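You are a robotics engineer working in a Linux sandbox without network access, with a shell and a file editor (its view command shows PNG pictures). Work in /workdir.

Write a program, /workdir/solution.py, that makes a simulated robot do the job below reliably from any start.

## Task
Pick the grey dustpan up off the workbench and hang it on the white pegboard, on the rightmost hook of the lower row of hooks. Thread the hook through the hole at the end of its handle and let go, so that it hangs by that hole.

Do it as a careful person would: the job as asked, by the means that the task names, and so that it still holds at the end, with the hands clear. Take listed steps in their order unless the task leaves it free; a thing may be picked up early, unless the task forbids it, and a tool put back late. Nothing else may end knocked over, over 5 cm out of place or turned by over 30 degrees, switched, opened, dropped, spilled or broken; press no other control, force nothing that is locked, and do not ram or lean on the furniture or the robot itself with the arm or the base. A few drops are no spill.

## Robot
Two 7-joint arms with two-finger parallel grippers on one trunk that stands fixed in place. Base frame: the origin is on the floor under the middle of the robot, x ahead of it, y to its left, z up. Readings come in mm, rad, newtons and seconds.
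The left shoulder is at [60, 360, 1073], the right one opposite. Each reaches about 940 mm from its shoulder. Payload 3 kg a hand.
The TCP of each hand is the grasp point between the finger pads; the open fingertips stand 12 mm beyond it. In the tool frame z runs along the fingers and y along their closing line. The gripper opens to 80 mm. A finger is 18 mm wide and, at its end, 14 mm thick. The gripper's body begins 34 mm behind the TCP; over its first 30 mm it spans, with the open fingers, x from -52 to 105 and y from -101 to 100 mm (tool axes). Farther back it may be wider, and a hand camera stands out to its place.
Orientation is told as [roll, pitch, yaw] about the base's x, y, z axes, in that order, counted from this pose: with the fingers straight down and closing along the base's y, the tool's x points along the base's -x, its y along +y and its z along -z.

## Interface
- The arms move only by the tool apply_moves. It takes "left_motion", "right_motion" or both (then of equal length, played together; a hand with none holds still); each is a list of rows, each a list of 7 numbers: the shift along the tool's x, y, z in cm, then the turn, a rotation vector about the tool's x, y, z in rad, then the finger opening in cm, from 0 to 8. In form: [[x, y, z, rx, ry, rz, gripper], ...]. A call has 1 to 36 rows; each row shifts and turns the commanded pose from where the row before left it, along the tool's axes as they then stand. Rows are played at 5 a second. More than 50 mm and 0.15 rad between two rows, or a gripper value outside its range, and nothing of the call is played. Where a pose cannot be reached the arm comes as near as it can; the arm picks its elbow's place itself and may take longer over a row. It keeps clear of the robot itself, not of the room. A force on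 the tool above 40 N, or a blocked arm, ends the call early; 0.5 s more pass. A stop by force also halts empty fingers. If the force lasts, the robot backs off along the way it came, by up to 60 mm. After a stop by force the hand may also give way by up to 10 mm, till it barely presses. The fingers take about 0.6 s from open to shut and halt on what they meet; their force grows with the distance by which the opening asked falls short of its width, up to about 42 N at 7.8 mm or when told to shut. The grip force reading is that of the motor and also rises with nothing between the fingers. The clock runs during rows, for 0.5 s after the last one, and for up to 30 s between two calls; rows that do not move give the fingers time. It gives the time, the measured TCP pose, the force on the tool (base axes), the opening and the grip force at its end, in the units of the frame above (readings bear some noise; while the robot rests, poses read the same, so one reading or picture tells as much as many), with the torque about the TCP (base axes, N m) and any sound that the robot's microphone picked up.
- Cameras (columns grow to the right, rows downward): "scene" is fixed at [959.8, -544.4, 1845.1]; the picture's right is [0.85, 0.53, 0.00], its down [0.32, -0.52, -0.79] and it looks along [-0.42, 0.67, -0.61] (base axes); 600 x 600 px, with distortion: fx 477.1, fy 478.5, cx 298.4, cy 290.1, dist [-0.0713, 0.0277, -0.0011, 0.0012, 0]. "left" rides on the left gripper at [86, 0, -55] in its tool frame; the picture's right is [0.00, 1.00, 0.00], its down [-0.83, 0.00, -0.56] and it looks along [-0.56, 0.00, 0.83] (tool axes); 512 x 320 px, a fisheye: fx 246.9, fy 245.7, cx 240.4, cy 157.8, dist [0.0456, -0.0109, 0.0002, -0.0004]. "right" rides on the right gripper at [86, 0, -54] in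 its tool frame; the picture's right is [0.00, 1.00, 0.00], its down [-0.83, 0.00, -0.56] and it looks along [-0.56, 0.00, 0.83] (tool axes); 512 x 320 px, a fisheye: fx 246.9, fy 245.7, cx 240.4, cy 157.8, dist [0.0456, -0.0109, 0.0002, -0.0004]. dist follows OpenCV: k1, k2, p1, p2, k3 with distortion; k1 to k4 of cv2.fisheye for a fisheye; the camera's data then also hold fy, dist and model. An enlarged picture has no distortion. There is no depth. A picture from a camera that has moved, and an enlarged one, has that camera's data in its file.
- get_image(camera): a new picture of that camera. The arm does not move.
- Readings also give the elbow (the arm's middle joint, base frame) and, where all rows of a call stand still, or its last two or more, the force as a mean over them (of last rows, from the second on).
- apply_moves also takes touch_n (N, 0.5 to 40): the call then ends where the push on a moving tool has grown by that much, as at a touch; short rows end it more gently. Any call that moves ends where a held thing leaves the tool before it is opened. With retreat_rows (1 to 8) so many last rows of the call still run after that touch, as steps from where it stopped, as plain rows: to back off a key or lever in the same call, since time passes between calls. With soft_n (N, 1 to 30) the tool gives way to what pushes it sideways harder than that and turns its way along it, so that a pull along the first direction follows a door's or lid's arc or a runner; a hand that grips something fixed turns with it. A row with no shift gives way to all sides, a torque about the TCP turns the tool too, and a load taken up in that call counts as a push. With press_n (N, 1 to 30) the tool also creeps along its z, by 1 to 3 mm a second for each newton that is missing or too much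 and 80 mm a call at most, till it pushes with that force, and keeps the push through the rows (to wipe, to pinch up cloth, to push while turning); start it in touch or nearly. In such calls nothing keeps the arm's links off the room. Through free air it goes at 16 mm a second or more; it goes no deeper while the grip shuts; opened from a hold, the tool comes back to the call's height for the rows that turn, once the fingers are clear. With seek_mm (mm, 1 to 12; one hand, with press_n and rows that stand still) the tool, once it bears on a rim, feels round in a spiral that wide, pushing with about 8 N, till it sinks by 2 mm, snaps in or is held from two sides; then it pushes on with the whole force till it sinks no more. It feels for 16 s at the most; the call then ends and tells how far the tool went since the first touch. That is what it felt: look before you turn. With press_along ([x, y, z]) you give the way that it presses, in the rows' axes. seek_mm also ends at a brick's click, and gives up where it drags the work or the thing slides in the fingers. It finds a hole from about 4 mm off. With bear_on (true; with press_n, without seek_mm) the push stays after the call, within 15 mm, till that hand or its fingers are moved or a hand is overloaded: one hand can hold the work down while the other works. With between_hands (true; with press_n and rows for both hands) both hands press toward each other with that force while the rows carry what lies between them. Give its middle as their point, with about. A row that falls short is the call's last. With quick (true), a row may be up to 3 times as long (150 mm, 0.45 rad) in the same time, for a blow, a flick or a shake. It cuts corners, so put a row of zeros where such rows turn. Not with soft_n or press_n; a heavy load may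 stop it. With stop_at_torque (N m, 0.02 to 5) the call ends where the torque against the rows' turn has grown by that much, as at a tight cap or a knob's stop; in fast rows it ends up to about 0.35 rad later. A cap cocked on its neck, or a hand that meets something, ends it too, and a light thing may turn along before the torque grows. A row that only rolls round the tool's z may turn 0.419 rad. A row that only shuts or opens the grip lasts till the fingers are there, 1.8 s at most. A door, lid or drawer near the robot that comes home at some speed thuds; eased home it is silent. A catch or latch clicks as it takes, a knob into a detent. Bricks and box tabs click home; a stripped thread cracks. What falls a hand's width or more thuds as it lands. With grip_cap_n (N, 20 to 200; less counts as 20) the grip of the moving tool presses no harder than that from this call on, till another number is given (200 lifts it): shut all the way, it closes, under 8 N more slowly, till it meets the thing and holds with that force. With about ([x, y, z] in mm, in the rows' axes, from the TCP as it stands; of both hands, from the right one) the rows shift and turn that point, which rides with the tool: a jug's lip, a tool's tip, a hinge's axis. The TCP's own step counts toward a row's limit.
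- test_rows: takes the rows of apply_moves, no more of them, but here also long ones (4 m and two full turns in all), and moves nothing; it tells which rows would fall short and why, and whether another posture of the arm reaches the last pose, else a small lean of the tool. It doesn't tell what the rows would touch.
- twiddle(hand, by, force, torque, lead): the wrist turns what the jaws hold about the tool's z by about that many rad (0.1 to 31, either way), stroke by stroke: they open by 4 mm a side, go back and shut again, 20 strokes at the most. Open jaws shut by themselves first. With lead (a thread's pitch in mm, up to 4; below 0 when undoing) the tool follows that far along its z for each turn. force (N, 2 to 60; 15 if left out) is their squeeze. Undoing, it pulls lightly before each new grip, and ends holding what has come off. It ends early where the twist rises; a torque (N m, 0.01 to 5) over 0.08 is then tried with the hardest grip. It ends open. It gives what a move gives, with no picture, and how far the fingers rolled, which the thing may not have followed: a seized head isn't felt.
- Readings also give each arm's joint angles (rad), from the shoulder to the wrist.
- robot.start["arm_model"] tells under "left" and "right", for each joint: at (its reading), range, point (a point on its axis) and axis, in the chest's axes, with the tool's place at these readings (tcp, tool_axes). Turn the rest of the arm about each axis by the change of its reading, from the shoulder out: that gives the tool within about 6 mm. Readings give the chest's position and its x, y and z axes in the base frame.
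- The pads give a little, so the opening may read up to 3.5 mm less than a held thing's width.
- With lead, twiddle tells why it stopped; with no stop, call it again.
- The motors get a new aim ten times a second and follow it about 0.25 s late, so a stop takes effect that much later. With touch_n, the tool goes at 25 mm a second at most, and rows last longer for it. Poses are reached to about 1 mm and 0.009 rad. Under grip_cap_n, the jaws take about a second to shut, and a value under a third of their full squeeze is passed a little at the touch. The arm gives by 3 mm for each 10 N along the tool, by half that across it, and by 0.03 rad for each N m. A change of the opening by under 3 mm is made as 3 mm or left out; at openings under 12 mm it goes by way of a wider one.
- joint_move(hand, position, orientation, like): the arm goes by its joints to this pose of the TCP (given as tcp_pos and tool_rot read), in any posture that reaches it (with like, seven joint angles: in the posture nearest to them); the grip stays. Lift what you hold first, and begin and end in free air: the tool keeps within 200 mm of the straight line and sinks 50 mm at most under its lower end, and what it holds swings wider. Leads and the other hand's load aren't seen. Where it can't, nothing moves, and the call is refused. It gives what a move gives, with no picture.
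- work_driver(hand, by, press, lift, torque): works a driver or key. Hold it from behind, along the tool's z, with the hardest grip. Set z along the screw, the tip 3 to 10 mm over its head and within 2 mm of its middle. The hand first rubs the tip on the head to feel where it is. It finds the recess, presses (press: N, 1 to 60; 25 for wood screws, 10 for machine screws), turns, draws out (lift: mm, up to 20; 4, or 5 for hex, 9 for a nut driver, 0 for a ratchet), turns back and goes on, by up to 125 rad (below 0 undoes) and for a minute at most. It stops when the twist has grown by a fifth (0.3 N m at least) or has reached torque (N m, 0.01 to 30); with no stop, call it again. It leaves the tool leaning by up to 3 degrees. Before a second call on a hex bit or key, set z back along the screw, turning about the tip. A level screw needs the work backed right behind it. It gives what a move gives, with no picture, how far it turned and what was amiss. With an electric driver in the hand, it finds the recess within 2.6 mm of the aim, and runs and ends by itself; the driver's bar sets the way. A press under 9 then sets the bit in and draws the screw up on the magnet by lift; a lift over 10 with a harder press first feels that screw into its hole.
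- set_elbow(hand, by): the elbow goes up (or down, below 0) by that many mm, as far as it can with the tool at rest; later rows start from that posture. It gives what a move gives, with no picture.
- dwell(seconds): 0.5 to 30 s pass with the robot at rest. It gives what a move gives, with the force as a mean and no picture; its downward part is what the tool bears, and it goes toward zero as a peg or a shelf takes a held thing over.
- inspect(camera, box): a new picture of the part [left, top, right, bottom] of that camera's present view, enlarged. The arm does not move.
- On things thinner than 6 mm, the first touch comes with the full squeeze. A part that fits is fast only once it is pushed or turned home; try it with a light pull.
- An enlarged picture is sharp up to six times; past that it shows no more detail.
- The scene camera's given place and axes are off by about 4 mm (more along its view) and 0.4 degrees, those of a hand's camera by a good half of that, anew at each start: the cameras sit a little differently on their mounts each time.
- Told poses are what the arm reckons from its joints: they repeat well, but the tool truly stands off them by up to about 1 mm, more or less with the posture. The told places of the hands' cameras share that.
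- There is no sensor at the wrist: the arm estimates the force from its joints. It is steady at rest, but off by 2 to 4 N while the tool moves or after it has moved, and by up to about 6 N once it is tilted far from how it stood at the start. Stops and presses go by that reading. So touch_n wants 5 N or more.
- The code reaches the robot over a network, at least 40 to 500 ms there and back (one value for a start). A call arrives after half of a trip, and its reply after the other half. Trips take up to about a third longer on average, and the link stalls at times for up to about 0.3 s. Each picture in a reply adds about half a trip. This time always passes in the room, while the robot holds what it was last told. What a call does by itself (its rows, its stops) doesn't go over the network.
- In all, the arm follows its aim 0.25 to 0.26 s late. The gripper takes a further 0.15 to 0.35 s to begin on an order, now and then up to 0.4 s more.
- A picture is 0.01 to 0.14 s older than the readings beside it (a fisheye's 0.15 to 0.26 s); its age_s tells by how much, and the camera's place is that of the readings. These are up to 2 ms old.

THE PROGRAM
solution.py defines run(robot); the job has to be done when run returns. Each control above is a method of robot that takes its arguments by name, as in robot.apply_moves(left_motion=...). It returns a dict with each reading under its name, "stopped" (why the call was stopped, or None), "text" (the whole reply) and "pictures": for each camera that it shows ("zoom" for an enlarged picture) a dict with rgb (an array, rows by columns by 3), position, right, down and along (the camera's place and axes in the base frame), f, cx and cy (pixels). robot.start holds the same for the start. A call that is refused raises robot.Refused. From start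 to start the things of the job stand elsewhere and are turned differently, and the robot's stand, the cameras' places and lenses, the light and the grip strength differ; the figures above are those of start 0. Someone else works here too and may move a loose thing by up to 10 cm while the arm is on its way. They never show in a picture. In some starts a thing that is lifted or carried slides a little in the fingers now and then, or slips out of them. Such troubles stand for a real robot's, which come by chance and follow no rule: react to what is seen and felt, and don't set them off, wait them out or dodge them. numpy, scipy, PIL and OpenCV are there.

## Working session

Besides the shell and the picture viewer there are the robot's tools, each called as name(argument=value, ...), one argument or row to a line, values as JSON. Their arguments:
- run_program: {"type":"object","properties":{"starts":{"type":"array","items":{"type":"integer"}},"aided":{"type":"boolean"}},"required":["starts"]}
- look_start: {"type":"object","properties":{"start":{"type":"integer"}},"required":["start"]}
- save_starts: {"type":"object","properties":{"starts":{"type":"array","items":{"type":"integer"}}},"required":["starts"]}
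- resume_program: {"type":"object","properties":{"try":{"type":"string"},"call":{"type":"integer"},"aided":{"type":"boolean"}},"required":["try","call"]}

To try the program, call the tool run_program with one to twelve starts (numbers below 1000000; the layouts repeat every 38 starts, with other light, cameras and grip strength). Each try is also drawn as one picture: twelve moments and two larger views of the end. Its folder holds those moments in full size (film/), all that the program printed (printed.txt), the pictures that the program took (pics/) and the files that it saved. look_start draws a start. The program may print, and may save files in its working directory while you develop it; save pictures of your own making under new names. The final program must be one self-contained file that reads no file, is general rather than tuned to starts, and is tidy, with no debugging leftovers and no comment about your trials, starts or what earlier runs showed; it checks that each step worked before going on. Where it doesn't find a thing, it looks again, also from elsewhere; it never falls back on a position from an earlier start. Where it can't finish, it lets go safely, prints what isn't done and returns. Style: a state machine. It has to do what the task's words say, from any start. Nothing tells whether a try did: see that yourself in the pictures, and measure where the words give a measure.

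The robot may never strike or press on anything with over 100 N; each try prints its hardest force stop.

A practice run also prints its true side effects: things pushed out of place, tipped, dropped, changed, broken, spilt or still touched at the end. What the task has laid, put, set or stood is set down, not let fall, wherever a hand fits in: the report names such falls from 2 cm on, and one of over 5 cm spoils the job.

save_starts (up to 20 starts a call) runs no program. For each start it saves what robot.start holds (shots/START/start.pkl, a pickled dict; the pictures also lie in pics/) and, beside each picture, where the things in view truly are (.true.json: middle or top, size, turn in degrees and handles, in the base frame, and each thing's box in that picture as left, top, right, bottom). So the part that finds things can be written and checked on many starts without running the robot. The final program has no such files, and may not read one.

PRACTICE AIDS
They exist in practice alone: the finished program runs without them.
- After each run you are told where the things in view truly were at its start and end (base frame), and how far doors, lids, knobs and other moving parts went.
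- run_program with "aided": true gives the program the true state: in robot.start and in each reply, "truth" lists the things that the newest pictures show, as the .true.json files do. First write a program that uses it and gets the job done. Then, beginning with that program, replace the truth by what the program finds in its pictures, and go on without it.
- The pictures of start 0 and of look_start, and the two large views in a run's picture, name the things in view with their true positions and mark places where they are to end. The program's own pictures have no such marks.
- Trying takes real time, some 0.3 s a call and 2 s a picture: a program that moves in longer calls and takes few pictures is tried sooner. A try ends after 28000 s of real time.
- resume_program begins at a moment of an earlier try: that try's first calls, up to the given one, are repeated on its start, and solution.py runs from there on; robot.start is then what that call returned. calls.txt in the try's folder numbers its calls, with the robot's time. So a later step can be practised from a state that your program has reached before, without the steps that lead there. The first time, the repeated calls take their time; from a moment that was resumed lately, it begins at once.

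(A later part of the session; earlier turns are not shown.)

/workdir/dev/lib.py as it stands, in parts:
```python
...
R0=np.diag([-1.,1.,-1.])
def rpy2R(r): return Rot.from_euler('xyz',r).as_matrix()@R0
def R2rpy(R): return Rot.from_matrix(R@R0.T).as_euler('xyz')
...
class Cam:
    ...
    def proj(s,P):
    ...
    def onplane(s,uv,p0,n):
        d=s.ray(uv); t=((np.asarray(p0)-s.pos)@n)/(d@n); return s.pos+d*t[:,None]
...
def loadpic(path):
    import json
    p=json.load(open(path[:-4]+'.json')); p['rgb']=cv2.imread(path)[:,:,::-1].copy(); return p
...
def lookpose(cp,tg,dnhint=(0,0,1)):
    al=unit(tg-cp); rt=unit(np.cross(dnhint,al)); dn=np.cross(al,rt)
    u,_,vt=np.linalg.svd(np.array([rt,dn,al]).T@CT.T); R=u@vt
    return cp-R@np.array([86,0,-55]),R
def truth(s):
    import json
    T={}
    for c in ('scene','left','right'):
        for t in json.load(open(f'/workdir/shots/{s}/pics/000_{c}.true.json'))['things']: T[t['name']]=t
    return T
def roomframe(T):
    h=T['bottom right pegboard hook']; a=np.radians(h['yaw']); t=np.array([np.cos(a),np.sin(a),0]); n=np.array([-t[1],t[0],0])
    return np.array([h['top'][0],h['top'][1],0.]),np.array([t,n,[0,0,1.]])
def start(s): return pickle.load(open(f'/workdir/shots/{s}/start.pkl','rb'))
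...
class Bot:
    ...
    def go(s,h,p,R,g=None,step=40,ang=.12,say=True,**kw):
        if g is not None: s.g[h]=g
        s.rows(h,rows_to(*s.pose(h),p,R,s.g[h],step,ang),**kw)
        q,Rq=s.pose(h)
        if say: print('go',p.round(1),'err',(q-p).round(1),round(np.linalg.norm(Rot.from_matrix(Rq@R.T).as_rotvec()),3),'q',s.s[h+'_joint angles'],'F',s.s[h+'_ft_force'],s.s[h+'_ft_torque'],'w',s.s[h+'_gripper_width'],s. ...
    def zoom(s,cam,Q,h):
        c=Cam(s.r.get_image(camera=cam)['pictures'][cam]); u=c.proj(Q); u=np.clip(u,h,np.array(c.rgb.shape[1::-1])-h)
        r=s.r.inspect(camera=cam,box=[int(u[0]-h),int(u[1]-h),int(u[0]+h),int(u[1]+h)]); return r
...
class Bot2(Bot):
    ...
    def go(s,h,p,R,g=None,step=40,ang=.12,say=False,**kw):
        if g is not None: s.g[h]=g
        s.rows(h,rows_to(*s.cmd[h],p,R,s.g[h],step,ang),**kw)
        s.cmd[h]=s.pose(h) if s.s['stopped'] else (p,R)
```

View /workdir/dev/a.jpg

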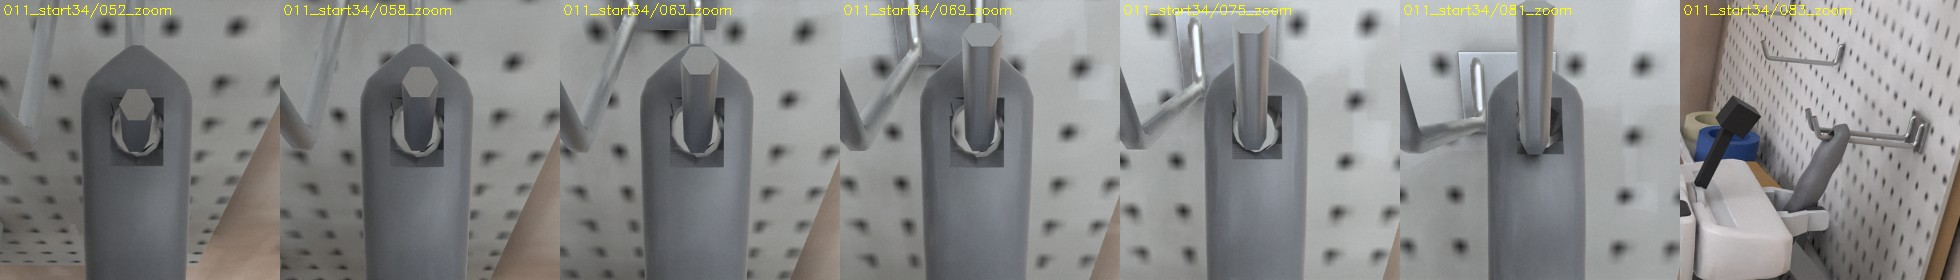

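View /workdir/runs/011_start34/film.png

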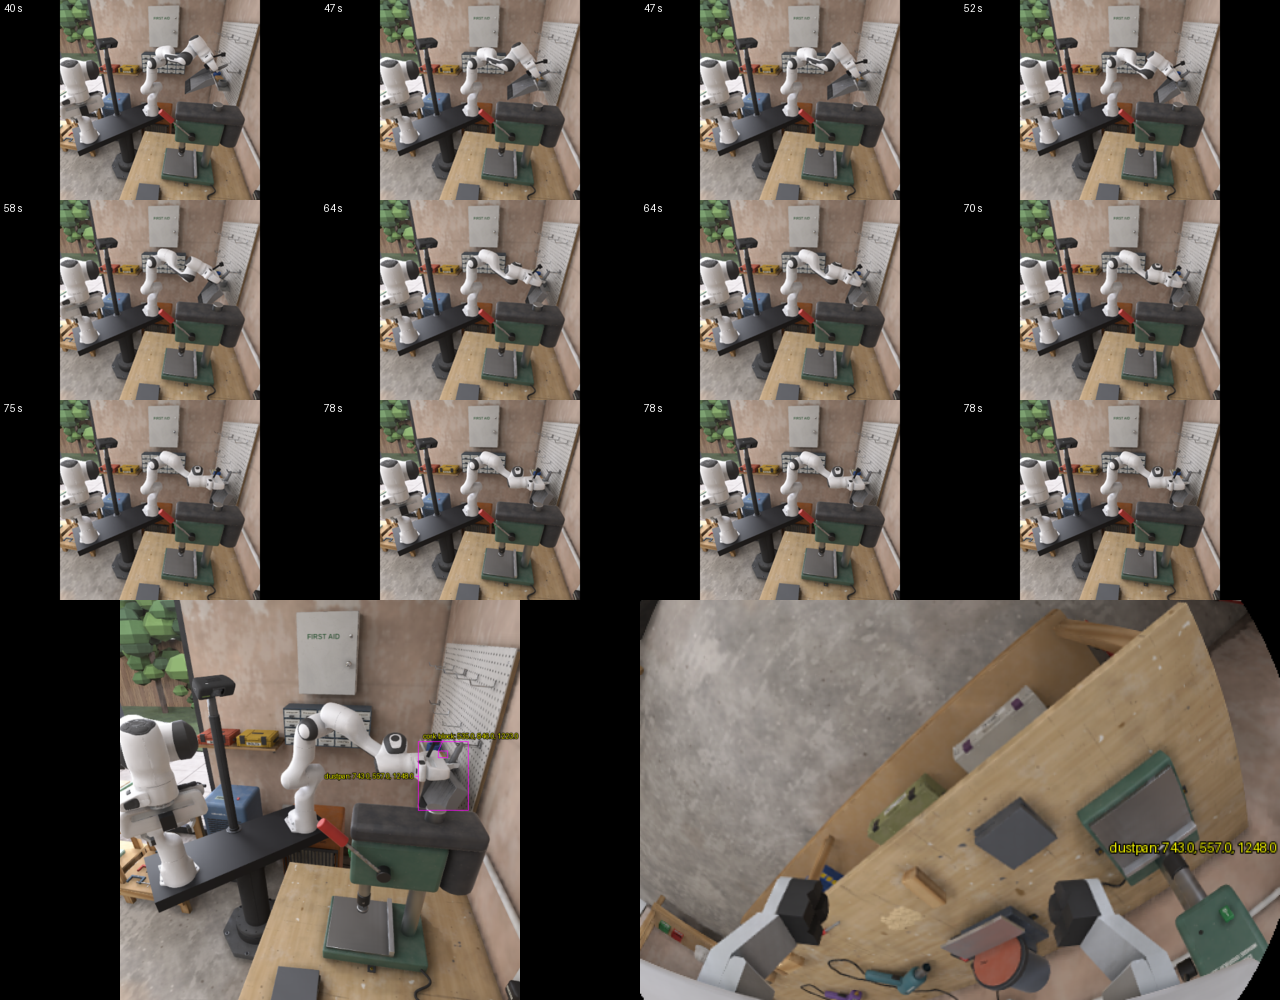

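```bash
cd /workdir/dev; cat > t7.py <<'E'
from lib import *
np.set_printoptions(precision=1,suppress=True,linewidth=160)
a=Cam(loadpic('../runs/008_start34/pics/026_zoom.png'))
o,B=roomframe(truth(34))
print((a.onplane([(228,270),(222,452),(0,452),(92,360)],[0,0,1208],Z)-o)@B.T)
b=Cam(loadpic('../runs/008_start34/pics/029_zoom.png'))
print('board',(b.onplane([(88,369),(346,0),(0,369)],o+B[1]*56,B[1])-o)@B.T)
print('bench',(b.onplane([(67,433),(500,433),(67,505)],[0,0,880],Z)-o)@B.T)
print('pipe',(b.onplane([(226,349),(500,349)],o+B[1]*65,B[1])-o)@B.T)
BOX=dict(bench=(122,1500,-640,75,840,880),base=(332,532,-425,-85,880,922),table=(337,527,-410,-200,922,945),col=(407,457,-175,-125,922,1150),head=(382,482,-365,-125,1140,1290),cover=(372,492,-372,-40,1290,1345),motor=(380,484,-125,-30,1140,1290),chuck=(412,452,-339,-299,1000,1140),
 shelf=(-650,-85,-45,56,1200,1220),board=(-700,92,56,75,1003,1780),knob=(505,540,-435,-380,1325,1375))
def draw(s,BOX,cam='scene',sc=2,crop=None,pic=None):
    c=Cam(pic or start(s)['pictures'][cam]); o,B=roomframe(truth(s)); im=cv2.resize(c.rgb[:,:,::-1],None,fx=sc,fy=sc,interpolation=cv2.INTER_CUBIC)
    for k,b in BOX.items():
        V=np.array([[b[i],b[2+j],b[4+l]] for i in(0,1) for j in(0,1) for l in(0,1)],float)@B+o
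        for i in range(8):
            for j in(1,2,4):
                if not i&j:
                    P=np.linspace(V[i],V[i|j],20); P=P[(P-c.pos)@c.R[2]>.55*np.linalg.norm(P-c.pos,axis=1)]
                    if len(P)>1: cv2.polylines(im,[((c.proj(P)+.5)*sc*16).astype(np.int32)],False,(0,255,255),1,cv2.LINE_AA,4)
    if crop is not None:
        u=((c.proj(np.array(crop[:3])@B+o))*sc).astype(int); h=crop[3]; u=np.clip(u,h,np.array(im.shape[1::-1])-h); im=im[u[1]-h:u[1]+h,u[0]-h:u[0]+h]
    return im
if __name__=='__main__':
    cv2.imwrite('a.jpg',np.hstack([draw(s,BOX,crop=(430,-300,1100,300),sc=k) for s,k in((7,1.7),(16,2),(19,2))]))
E
python3 t7.py
```

```text
[[ -93.4   54.2 1208. ]
 [ -92.   -34.9 1208. ]
 [-195.7  -34.9 1208. ]
 [-155.7    9.6 1208. ]]
board [[  86.2   56.  1105.3]
 [  82.4   56.  1362.6]
 [  23.    56.  1105.8]]
bench [[132.   79.  880. ]
 [605.6  77.6 880. ]
 [129.4  -1.5 880. ]]
pipe [[ 179.2   65.  1117.5]
 [ 371.1   65.  1115.9]]
```

View /workdir/dev/a.jpg

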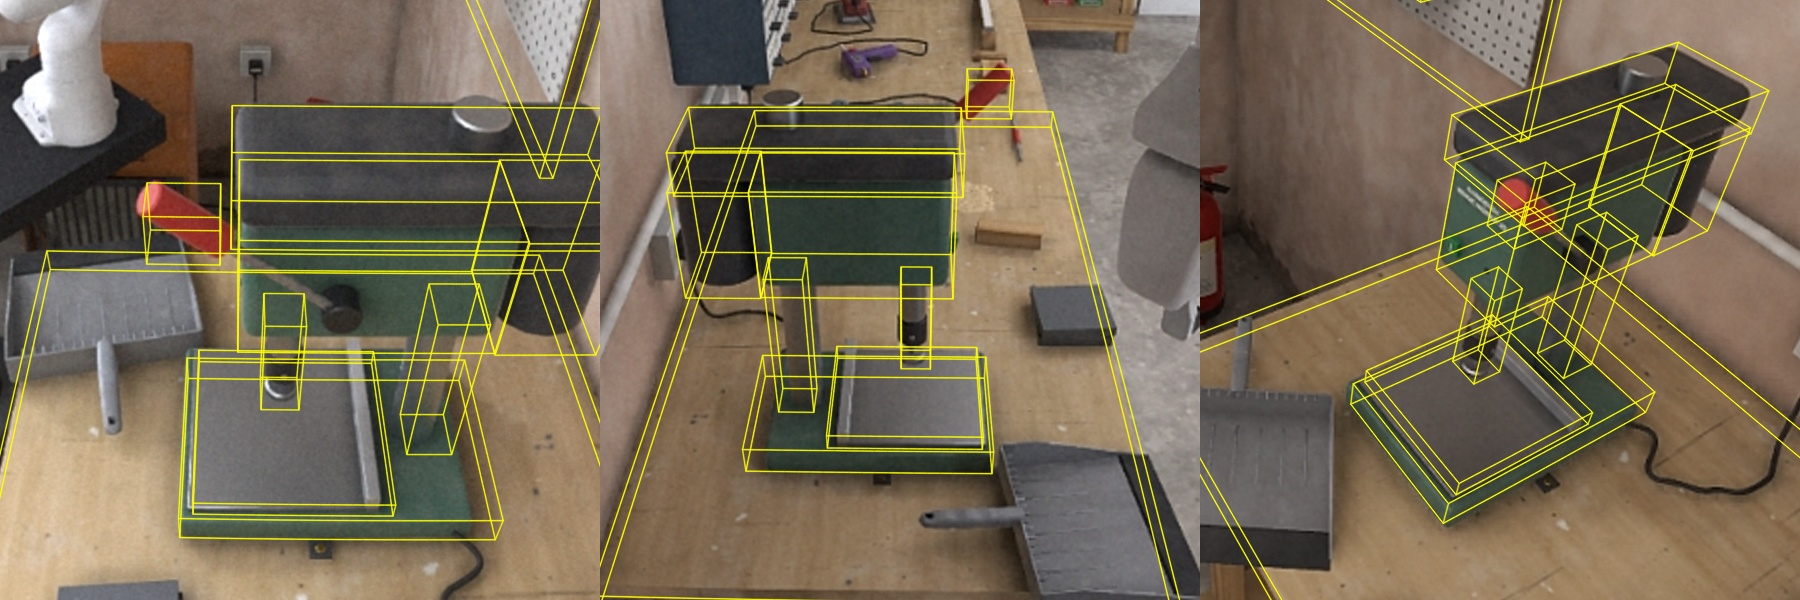

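```bash
mkdir -p /workdir/src; cd /workdir; cat > src/10_geometry.py <<'E'
import cv2
import numpy as np
from scipy import ndimage, optimize
from scipy.spatial.transform import Rotation

# Lengths are in mm and angles in rad. A pose is a 4 x 4 matrix.

X, Y, Z = np.eye(3)
DEG = np.pi / 180
HANDS = ("left", "right")


# ------------------------------------------------------------------ geometry

def unit(v):
    v = np.asarray(v, float)
    return v / np.maximum(np.linalg.norm(v, axis=-1, keepdims=True), 1e-12)


def pose(rot=None, pos=None):
    m = np.eye(4)
    if rot is not None:
        m[:3, :3] = rot
    if pos is not None:
        m[:3, 3] = pos
    return m


def shift(x, y, z):
    return pose(pos=(x, y, z))


def turn(axis, angle):
    return pose(Rotation.from_rotvec(np.asarray(axis, float) * angle).as_matrix())


def inverse(m):
    return pose(m[:3, :3].T, -m[:3, :3].T @ m[:3, 3])


def apply(m, points):
    return np.asarray(points, float) @ m[:3, :3].T + m[:3, 3]


def rotvec(rot):
    return Rotation.from_matrix(rot).as_rotvec()


def orthonormal(rot):
    u, _, vt = np.linalg.svd(rot)
    return u @ vt


def gap(a, b):
    """The distance and the angle between two poses."""
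    return np.linalg.norm(a[:3, 3] - b[:3, 3]), np.linalg.norm(rotvec(a[:3, :3].T @ b[:3, :3]))


def between(a, b, step, angle):
    """Poses along the straight way from a (left out) to b, at most so far apart."""
    dist, ang = gap(a, b)
    count = max(1, int(np.ceil(max(dist / step, ang / angle) - 1e-6)))
    part = np.arange(1, count + 1)[:, None] / count
    out = np.tile(np.eye(4), (count, 1, 1))
    out[:, :3, :3] = a[:3, :3] @ Rotation.from_rotvec(part * rotvec(a[:3, :3].T @ b[:3, :3])).as_matrix()
    out[:, :3, 3] = a[:3, 3] + part * (b[:3, 3] - a[:3, 3])
    return out


def lattice(xs, ys, zs):
    return np.stack(np.meshgrid(xs, ys, zs, indexing="ij"), -1).reshape(-1, 3).astype(float)


def balls(points, radius):
    points = np.asarray(points, float).reshape(-1, 3)
    return np.c_[points, np.full(len(points), float(radius))]


def box_distance(points, boxes):
    """Signed distance from points to the nearest of the boxes (x0, x1, y0, y1, z0, z1)."""
    nearest = np.full(points.shape[:-1], np.inf, np.float32)
    points = points.astype(np.float32)
    for box in boxes:
        d = [np.maximum(box[2 * i] - points[..., i], points[..., i] - box[2 * i + 1]) for i in range(3)]
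        outside = np.sqrt(sum(np.maximum(e, 0) ** 2 for e in d))
        nearest = np.minimum(nearest, outside + np.minimum(np.maximum(np.maximum(d[0], d[1]), d[2]), 0))
    return nearest

E
cat > src/30_arm.py <<'E'

# ------------------------------------------------------------------ the arms

FINGERS_DOWN = np.diag([-1.0, 1.0, -1.0])

# Balls that cover each link, from the shoulder, with all joints at zero: (link, centre, radius).
LINK_BALLS = [
    (0, (0, 0, -180), 68), (0, (0, 0, -100), 68), (0, (0, -55, 0), 64), (1, (0, 55, 0), 64),
    (1, (0, 20, 85), 62), (1, (0, 0, 160), 60), (2, (0, 0, 235), 60), (2, (45, 35, 285), 60),
    (2, (82, 55, 316), 58), (3, (82, -50, 316), 58), (3, (45, -30, 360), 60), (3, (0, 0, 415), 60),
    (4, (0, 0, 480), 58), (4, (0, 45, 545), 46), (4, (0, 80, 610), 40), (4, (0, 72, 700), 60),
    (5, (0, 0, 700), 54), (5, (-45, 0, 690), 54), (5, (-88, 0, 672), 54), (5, (-88, 0, 730), 52),
    (6, (-88, 0, 780), 50)]
LINK_OF_BALL = np.array([b[0] for b in LINK_BALLS])

# The gripper's body and its camera, in the tool frame.
HAND_BALLS = np.vstack([
    balls(lattice([-10, 10], np.linspace(-88, 88, 11), [-48]), 14),
    balls(lattice([0], np.linspace(-76, 76, 7), [-76]), 31),
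    balls([(-30, 0, -62), (45, 0, -85)], 23),
    balls([(-42, -42, -125), (-42, 42, -125)], 32),
    balls(lattice([90], [-8, 8], [-62]), 26)])


def finger_balls(opening):
    tips = lattice([-3, 3], [opening / 2 + 7], [-6, 5])
    roots = lattice([0], [opening / 2 + 15], [-24])
    one = np.vstack([balls(tips, 8), balls(roots, 14)])
    return np.vstack([one, one * (1, -1, 1, 1)])


class Arm:
    """Kinematics of one arm, for many postures at once."""

    def __init__(self, start, hand):
        model = start["arm_model"][hand]
        chest = pose(np.array(start["chest axes"]).T, start["chest position"])
        self.limits = np.array(model["range"])
        self.points = apply(chest, model["point"])
        self.axes = unit(model["axis"]) @ chest[:3, :3].T
        self.tool = chest @ pose(orthonormal(np.array(model["tool_axes"]).T), model["tcp"])
        links = self.links(-np.array([model["at"]]))[0]
        self.points = np.array([apply(m, p) for m, p in zip(links, self.points)])
        self.axes = np.einsum("jab,jb->ja", links[:, :3, :3], self.axes)
        self.tool = links[6] @ self.tool
        self.shoulder = self.points[0]
        self.balls = np.array([(*(self.shoulder + centre), radius) for _, centre, radius in LINK_BALLS])

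    def links(self, q):
        """How each link has moved from its place at zero, for each row of q."""
        cross = np.cross(np.eye(3), self.axes[:, None])
        moves = np.tile(np.eye(4), q.shape + (1, 1))
        q = q[..., None, None]
        moves[..., :3, :3] += np.sin(q) * cross + (1 - np.cos(q)) * (cross @ cross)
        moves[..., :3, 3] = self.points - np.einsum("njab,jb->nja", moves[..., :3, :3], self.points)
        for j in range(1, 7):
            moves[:, j] = moves[:, j - 1] @ moves[:, j]
        return moves

    def solve(self, q, targets, rounds=4):
        """The postures reached from q by least joint motion, and whether they meet the targets."""
        q = np.array(q, float)
        for left in range(rounds, -1, -1):
            links = self.links(q)
            tool = links[:, 6] @ self.tool
            error = np.c_[(targets[:, :3, 3] - tool[:, :3, 3]) / 300,
                          rotvec(targets[:, :3, :3] @ tool[:, :3, :3].transpose(0, 2, 1))]
            met = np.abs(error).max(1) < 3e-3
            if not left or met.all():
                return q, met
            axes = np.einsum("njab,jb->nja", links[..., :3, :3], self.axes)
            points = np.einsum("njab,jb->nja", links[..., :3, :3], self.points) + links[..., :3, 3]
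            jac = np.concatenate([np.cross(axes, tool[:, None, :3, 3] - points) / 300, axes], 2)
            gram = jac.transpose(0, 2, 1) @ jac + 1e-3 * np.eye(6)
            step = (jac @ np.linalg.solve(gram, error[..., None]))[..., 0]
            step *= np.minimum(1, 0.35 / np.maximum(np.abs(step).max(1, keepdims=True), 1e-9))
            q = np.clip(q + step, self.limits[:, 0], self.limits[:, 1])

    def slack(self, q):
        """How far the nearest joint is from its stop."""
        return np.minimum(q - self.limits[:, 0], self.limits[:, 1] - q).min(-1)

    def shape(self, q, in_tool):
        """The balls of the links, then those given in the tool frame, and the tool's poses."""
        links = self.links(np.atleast_2d(q))
        tool = links[:, 6] @ self.tool
        own = links[:, LINK_OF_BALL]
        centres = np.concatenate([
            np.einsum("nkab,kb->nka", own[..., :3, :3], self.balls[:, :3]) + own[..., :3, 3],
            in_tool[:, :3] @ tool[:, :3, :3].transpose(0, 2, 1) + tool[:, None, :3, 3]], 1)
        return centres, np.r_[self.balls[:, 3], in_tool[:, 3]], tool

E
cd dev; cat > t8.py <<'E'
exec(open('../src/10_geometry.py').read()+open('../src/30_arm.py').read())
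import lib
np.set_printoptions(precision=3,suppress=True,linewidth=160)
out=[]
for s,ctr in ((0,(150,150)),(6,(150,150)),(28,(160,200))):
    st=lib.start(s); c=lib.Cam(st['pictures']['scene']); im=cv2.resize(c.rgb[:,:,::-1],None,fx=1.7,fy=1.7,interpolation=cv2.INTER_CUBIC)
    for h in HANDS:
        A=Arm(st,h); C,r,T=A.shape(np.array(st[h+'_joint angles']),np.vstack([HAND_BALLS,finger_balls(80)]))
        for p,rr in zip(C[0],r):
            u=c.proj(p)*1.7; cv2.circle(im,(int(u[0]),int(u[1])),int(1.7*rr*c.K[0,0]/((p-c.pos)@c.R[2])),(0,0,255) if h=='left' else (255,0,0),1,cv2.LINE_AA)
    out.append(im[:640,:600])
cv2.imwrite('a.jpg',np.hstack(out))
# null space check
def P(p,r): return pose(lib.rpy2R(r),p)
st=lib.start(0); A=Arm(st,'left')
seq=[([519.9,440.4,1479.6],[-0.001,-0.801,0.785],[-0.141,-0.463,0.11,1.751,-0.492,1.255,0.764]),([592.0,495.1,1468.3],[-0.004,-0.813,0.783],[-0.173,-0.267,0.049,1.621,-0.496,1.143,0.717]),([545.7,553.2,1482.0],[0.005,-0.754,0.295],[-0.04,-0.379,-0.257,1.681,-0.096,1.072,-0.009]),([655.4,473.8,1425.7],[-0.01,-1.112,1.267],[-0.257,-0.012,0.346,1.499,-1.084,1.405,1.4])]
def test(A,qs):
  for qa,qb in zip(qs,qs[1:]):
    q=np.array([qa]); Ta=A.shape(q,HAND_BALLS)[2][0]; Tb=A.shape(np.array(qb),HAND_BALLS)[2][0]
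    for T in between(Ta,Tb,20,.06): q,ok=A.solve(q,T[None])
    print(ok,q[0]-qb)
test(A,[s[2] for s in seq])
test(Arm(st,'right'),[st['right_joint angles'],[0.56,-0.468,-0.082,1.815,-0.035,1.796,0.478],[0.452,0.41,-0.178,1.417,0.236,1.888,0.279],[0.534,-0.213,-0.159,2.594,0.382,0.456,0.094],[0.543,0.267,-0.37,1.902,0.483,1.419,-0.73],[1.18,-0.339,-0.424,3.033,0.754,-0.51,-0.546],[-0.433,-0.661,0.555,1.976,0.335,1.745,0.077]])
test(A,[[0.339,0.201,0.304,2.185,-0.091,1.033,0.009],[0.344,0.094,0.326,1.253,-0.049,2.066,-0.045],[0.169,-0.302,-0.079,1.73,-0.581,1.237,-2.203],[0.117,0.068,-0.169,1.321,-0.469,1.232,-2.368]])
E
python3 t8.py
```

```text
[ True] [ 0.003 -0.001 -0.003  0.002 -0.002 -0.001  0.001]
[ True] [ 0.001 -0.001 -0.     0.002 -0.    -0.003 -0.   ]
[ True] [-0.008 -0.002  0.007  0.003 -0.    -0.002  0.003]
[ True] [ 0.011 -0.001 -0.007  0.001 -0.003  0.     0.004]
[ True] [ 0.025  0.    -0.032  0.004  0.009 -0.    -0.008]
[ True] [ 0.01  -0.    -0.01   0.    -0.004 -0.001  0.003]
[ True] [-0.055 -0.006  0.06   0.002 -0.013 -0.006  0.01 ]
[False] [-0.166  0.012  0.138  0.004 -0.104  0.029  0.104]
[False] [ 1.975  0.573 -1.453 -0.946  2.527 -2.321 -2.787]
[ True] [-0.001 -0.004 -0.001  0.007  0.002 -0.003 -0.001]
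[ True] [ 0.004 -0.001 -0.002  0.001 -0.003  0.     0.002]
[ True] [ 0.003 -0.002 -0.003  0.005 -0.001 -0.003  0.001]
```

View /workdir/dev/a.jpg

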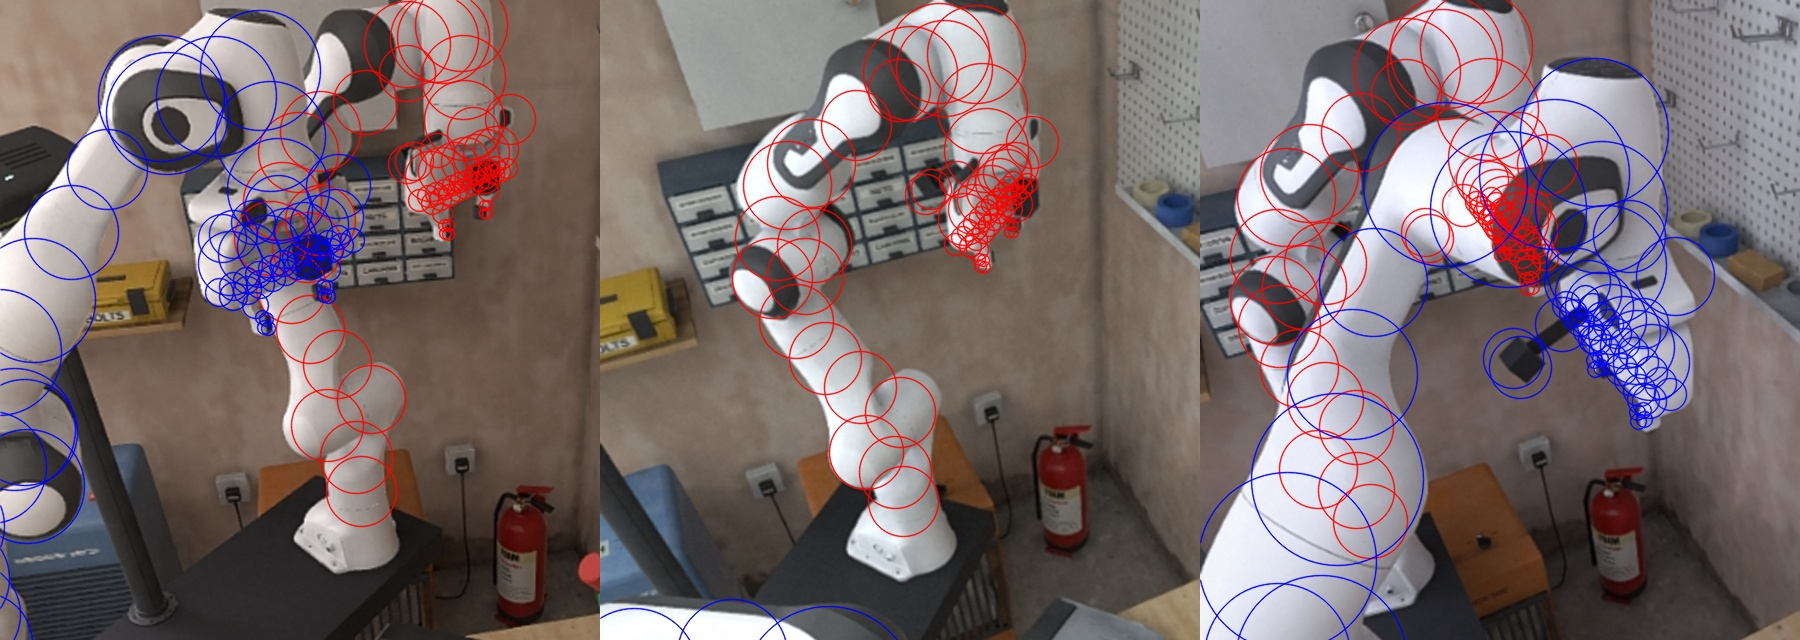

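```bash
cd /workdir; cat src/10_geometry.py src/30_arm.py > solution.py; sed -e 's/^class Arm:/class OldArm:/' -e 's/^def unit/def unit0/' dev/lib.py >> solution.py; cat >> solution.py <<'E'
def swivel(A,q,amount):
    T=A.shape(q,HAND_BALLS)[2]; q=np.array([q]); prev=np.array([1,0,-1,0,0,0,0.])*np.sign(amount)
    for i in range(int(abs(amount)/.05)):
        q2,ok=A.solve(q+prev*.05/np.linalg.norm(prev),T,6); prev=(q2-q)[0]; q=q2
    return q[0]
def run(robot):
    b=Bot(robot); T={t['name']:t for t in b.s['truth']}; o,B=roomframe(T); t,n,_=B; h='left'
    A=Arm(robot.start,h)
    def jm(p,R,like=None,lab='',h='left'):
        t0=b.s['time_s']
        try:
            kw={} if like is None else dict(like=[float(x) for x in like])
            b.s=robot.joint_move(hand=h,position=[float(x) for x in p],orientation=[float(x) for x in R2rpy(R)],**kw); print(lab,'ok',round(b.s['time_s']-t0,1),b.s[h+'_joint angles'],None if like is None else (b.s[h+'_joint angles']-like).round(2),b.s['stopped'])
        except robot.Refused as e: print(lab,'REFUSED',e)
    b.go('right',np.array([330,-400,1450.]),R0,say=False)
    p=np.array([591,495,1468.]);R=rpy2R([0,-.819,.785])
    jm(p,R,lab='direct')
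    jm(p,R,like=np.array([-0.193,-0.27,0.066,1.628,-0.497,1.138,0.72]),lab='direct like')
    b.go(h,p,R,say=False)
    for a in (.5,-1,.5): jm(p,R,swivel(A,b.s['left_joint angles'],a),'swivel at hook')
    jm(p-n*100,R,lab='back 100'); jm(p,R,lab='fwd 100')
    b.go(h,np.array([450,100,1400.]),R0,say=False); p=np.array([500,-80,1100.])
    jm(p,R0,lab='down'); b.go(h,p,R0,say=False)
    for a in (.5,.5,-2,1): jm(p,R0,swivel(A,b.s['left_joint angles'],a),'swivel at pan')
    for dy in (60,120):
        jm(p+n*dy,R0,lab='toward drill %d'%dy)
    b.go(h,np.array([420,100,1400.]),R0,say=False)
    jm([420,100,1400.],rpy2R([0,0,-3]),lab='yaw -3'); jm([420,100,1400.],rpy2R([0,0,1.5]),lab='yaw 1.5')
    tg=np.array([420,100,1480.])
    b.go('right',*lookpose(np.array([400,-260,1450.]),tg),say=False)
    for yaw in (1.5,0,-1.57):
        b.go(h,np.array([420,100,1400.]),rpy2R([0,0,yaw]),say=False); b.zoom('right',tg,90); pickle.dump({k:v for k,v in b.s.items() if k!='pictures'},open('st%.0f.pkl'%yaw,'wb'))
E
```

```text
(no output)
```

run_program(
  starts=[0],
  aided=true,
)

```text
start 0: the program ran to its end; ended at 60 s after 31 calls; force stops 0; side effects: none; picture: runs/012_start0/film.png
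truly, at the start (base frame, mm): dustpan middle [494.0, -1.0, 912.0], turned 106.0 degrees; bottom right pegboard hook top [698.0, 602.0, 1403.0], turned -45.0 degrees
truly, at the end (base frame, mm): dustpan middle [494.0, -1.0, 912.0], turned 106.0 degrees; bottom right pegboard hook top [698.0, 602.0, 1403.0], turned -45.0 degrees; borer switch middle [727.0, 51.0, 1200.0], turned to -12.0 degrees (shut -12.0, open 12.0); borer feed lever middle [810.0, -14.0, 1298.0], turned to -0.0 degrees (shut 0.0, open 80.0)
truly, parts that move: borer switch turns from -12 (shut) to 12 (open) degrees: -12 at the start, -12 to -12 on the way, -12 at the end; borer feed lever turns from 0 (shut) to 80 (open) degrees: -0 at the start, -0 to -0 on the way, -0 at the end; borer spindle slides from 0 (shut) to 55 (open) mm: -0 at the start, -0 to -0 on the way, -0 at the end
direct REFUSED it found no way there; nothing moved
direct like REFUSED it found no way there; nothing moved
swivel at hook ok 1.5 [0.141, -0.274, -0.195, 1.618, -0.604, 1.18, 0.775] [-0.05  0.01  0.04  0.01  0.02 -0.01 -0.01] None
swivel at hook ok 2.1 [-0.602, -0.3, 0.377, 1.639, -0.342, 1.096, 0.63] [ 0.01 -0.   -0.01  0.    0.    0.   -0.  ] None
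swivel at hook ok 1.6 [-0.237, -0.272, 0.099, 1.63, -0.478, 1.133, 0.707] [-0.01 -0.    0.01  0.    0.   -0.   -0.  ] None
back 100 ok 1.4 [-0.051, -0.48, 0.082, 1.798, -0.553, 1.251, 0.836] None None
fwd 100 ok 1.3 [-0.087, -0.267, -0.017, 1.62, -0.525, 1.154, 0.733] None None
down ok 2.0 [0.897, 0.211, -0.124, 1.721, 0.028, 1.215, 0.766] None None
swivel at pan ok 1.4 [1.187, 0.229, -0.442, 1.723, 0.105, 1.216, 0.716] [-0.04 -0.    0.04  0.   -0.01 -0.    0.01] None
swivel at pan ok 1.4 [1.454, 0.274, -0.75, 1.717, 0.199, 1.229, 0.654] [-0.04 -0.01  0.05 -0.   -0.02 -0.    0.01] None
swivel at pan ok 3.3 [0.161, 0.267, 0.698, 1.714, -0.183, 1.23, 0.906] [-0.    0.    0.01 -0.   -0.01  0.    0.01] None
swivel at pan ok 2.1 [0.791, 0.209, -0.007, 1.719, 0.002, 1.216, 0.785] [-0.01 -0.    0.02  0.   -0.   -0.    0.  ] None
toward drill 60 ok 1.1 [0.724, 0.222, -0.038, 1.703, 0.012, 1.222, 0.682] None None
toward drill 120 ok 1.8 [0.66, 0.248, -0.072, 1.669, 0.019, 1.232, 0.585] None None
yaw -3 ok 5.6 [0.843, -0.19, -0.176, 1.408, -0.037, 1.918, -2.346] None None
yaw 1.5 ok 6.5 [-0.714, -0.417, 0.925, 1.393, 0.367, 1.984, 1.817] None None
```

```bash
cd /workdir/dev; ls ../runs/012_start0; cat > t9.py <<'E'
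exec(open('../src/10_geometry.py').read()+open('../src/30_arm.py').read())
import lib,pickle,glob
np.set_printoptions(precision=1,suppress=True,linewidth=160)
st=lib.start(0); A=Arm(st,'left')
print(A.shape(np.linspace(st['left_joint angles'],[-0.193,-0.27,0.066,1.628,-0.497,1.138,0.72],8),HAND_BALLS)[2][:,:3,3].T)
out=[]
for f,k in zip(sorted(glob.glob('../runs/012_start0/pics/*zoom.png')),('2','0','-2')):
    s=pickle.load(open(glob.glob(f'../runs/012_start0/**/st{k}.pkl',recursive=True)[0],'rb')); c=lib.Cam(lib.loadpic(f)); im=c.rgb[:,:,::-1].copy()
    C,r,T=A.shape(np.array(s['left_joint angles']),np.vstack([HAND_BALLS,finger_balls(80)]))
    m=np.zeros(im.shape[:2],np.uint8)
    for p,rr in zip(C[0],r):
        u=c.proj(p); cv2.circle(m,(int(u[0]),int(u[1])),int(rr*c.K[0,0]/((p-c.pos)@c.R[2])),1,-1)
    cv2.drawContours(im,cv2.findContours(m,cv2.RETR_LIST,1)[0],-1,(0,0,255),1); out.append(im[::-1,::-1])
cv2.imwrite('a.jpg',np.hstack(out))
E
python3 t9.py
```

```text
calls.txt
film
film.png
pics
printed.txt
solution.py
st-2.pkl
st0.pkl
st2.pkl
[[ 336.1  381.5  423.8  462.9  498.9  532.2  562.9  591.4]
 [ 349.7  369.1  391.1  414.2  437.2  458.9  478.3  494.8]
 [1473.8 1469.8 1467.3 1466.3 1466.4 1467.1 1467.8 1467.7]]
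```

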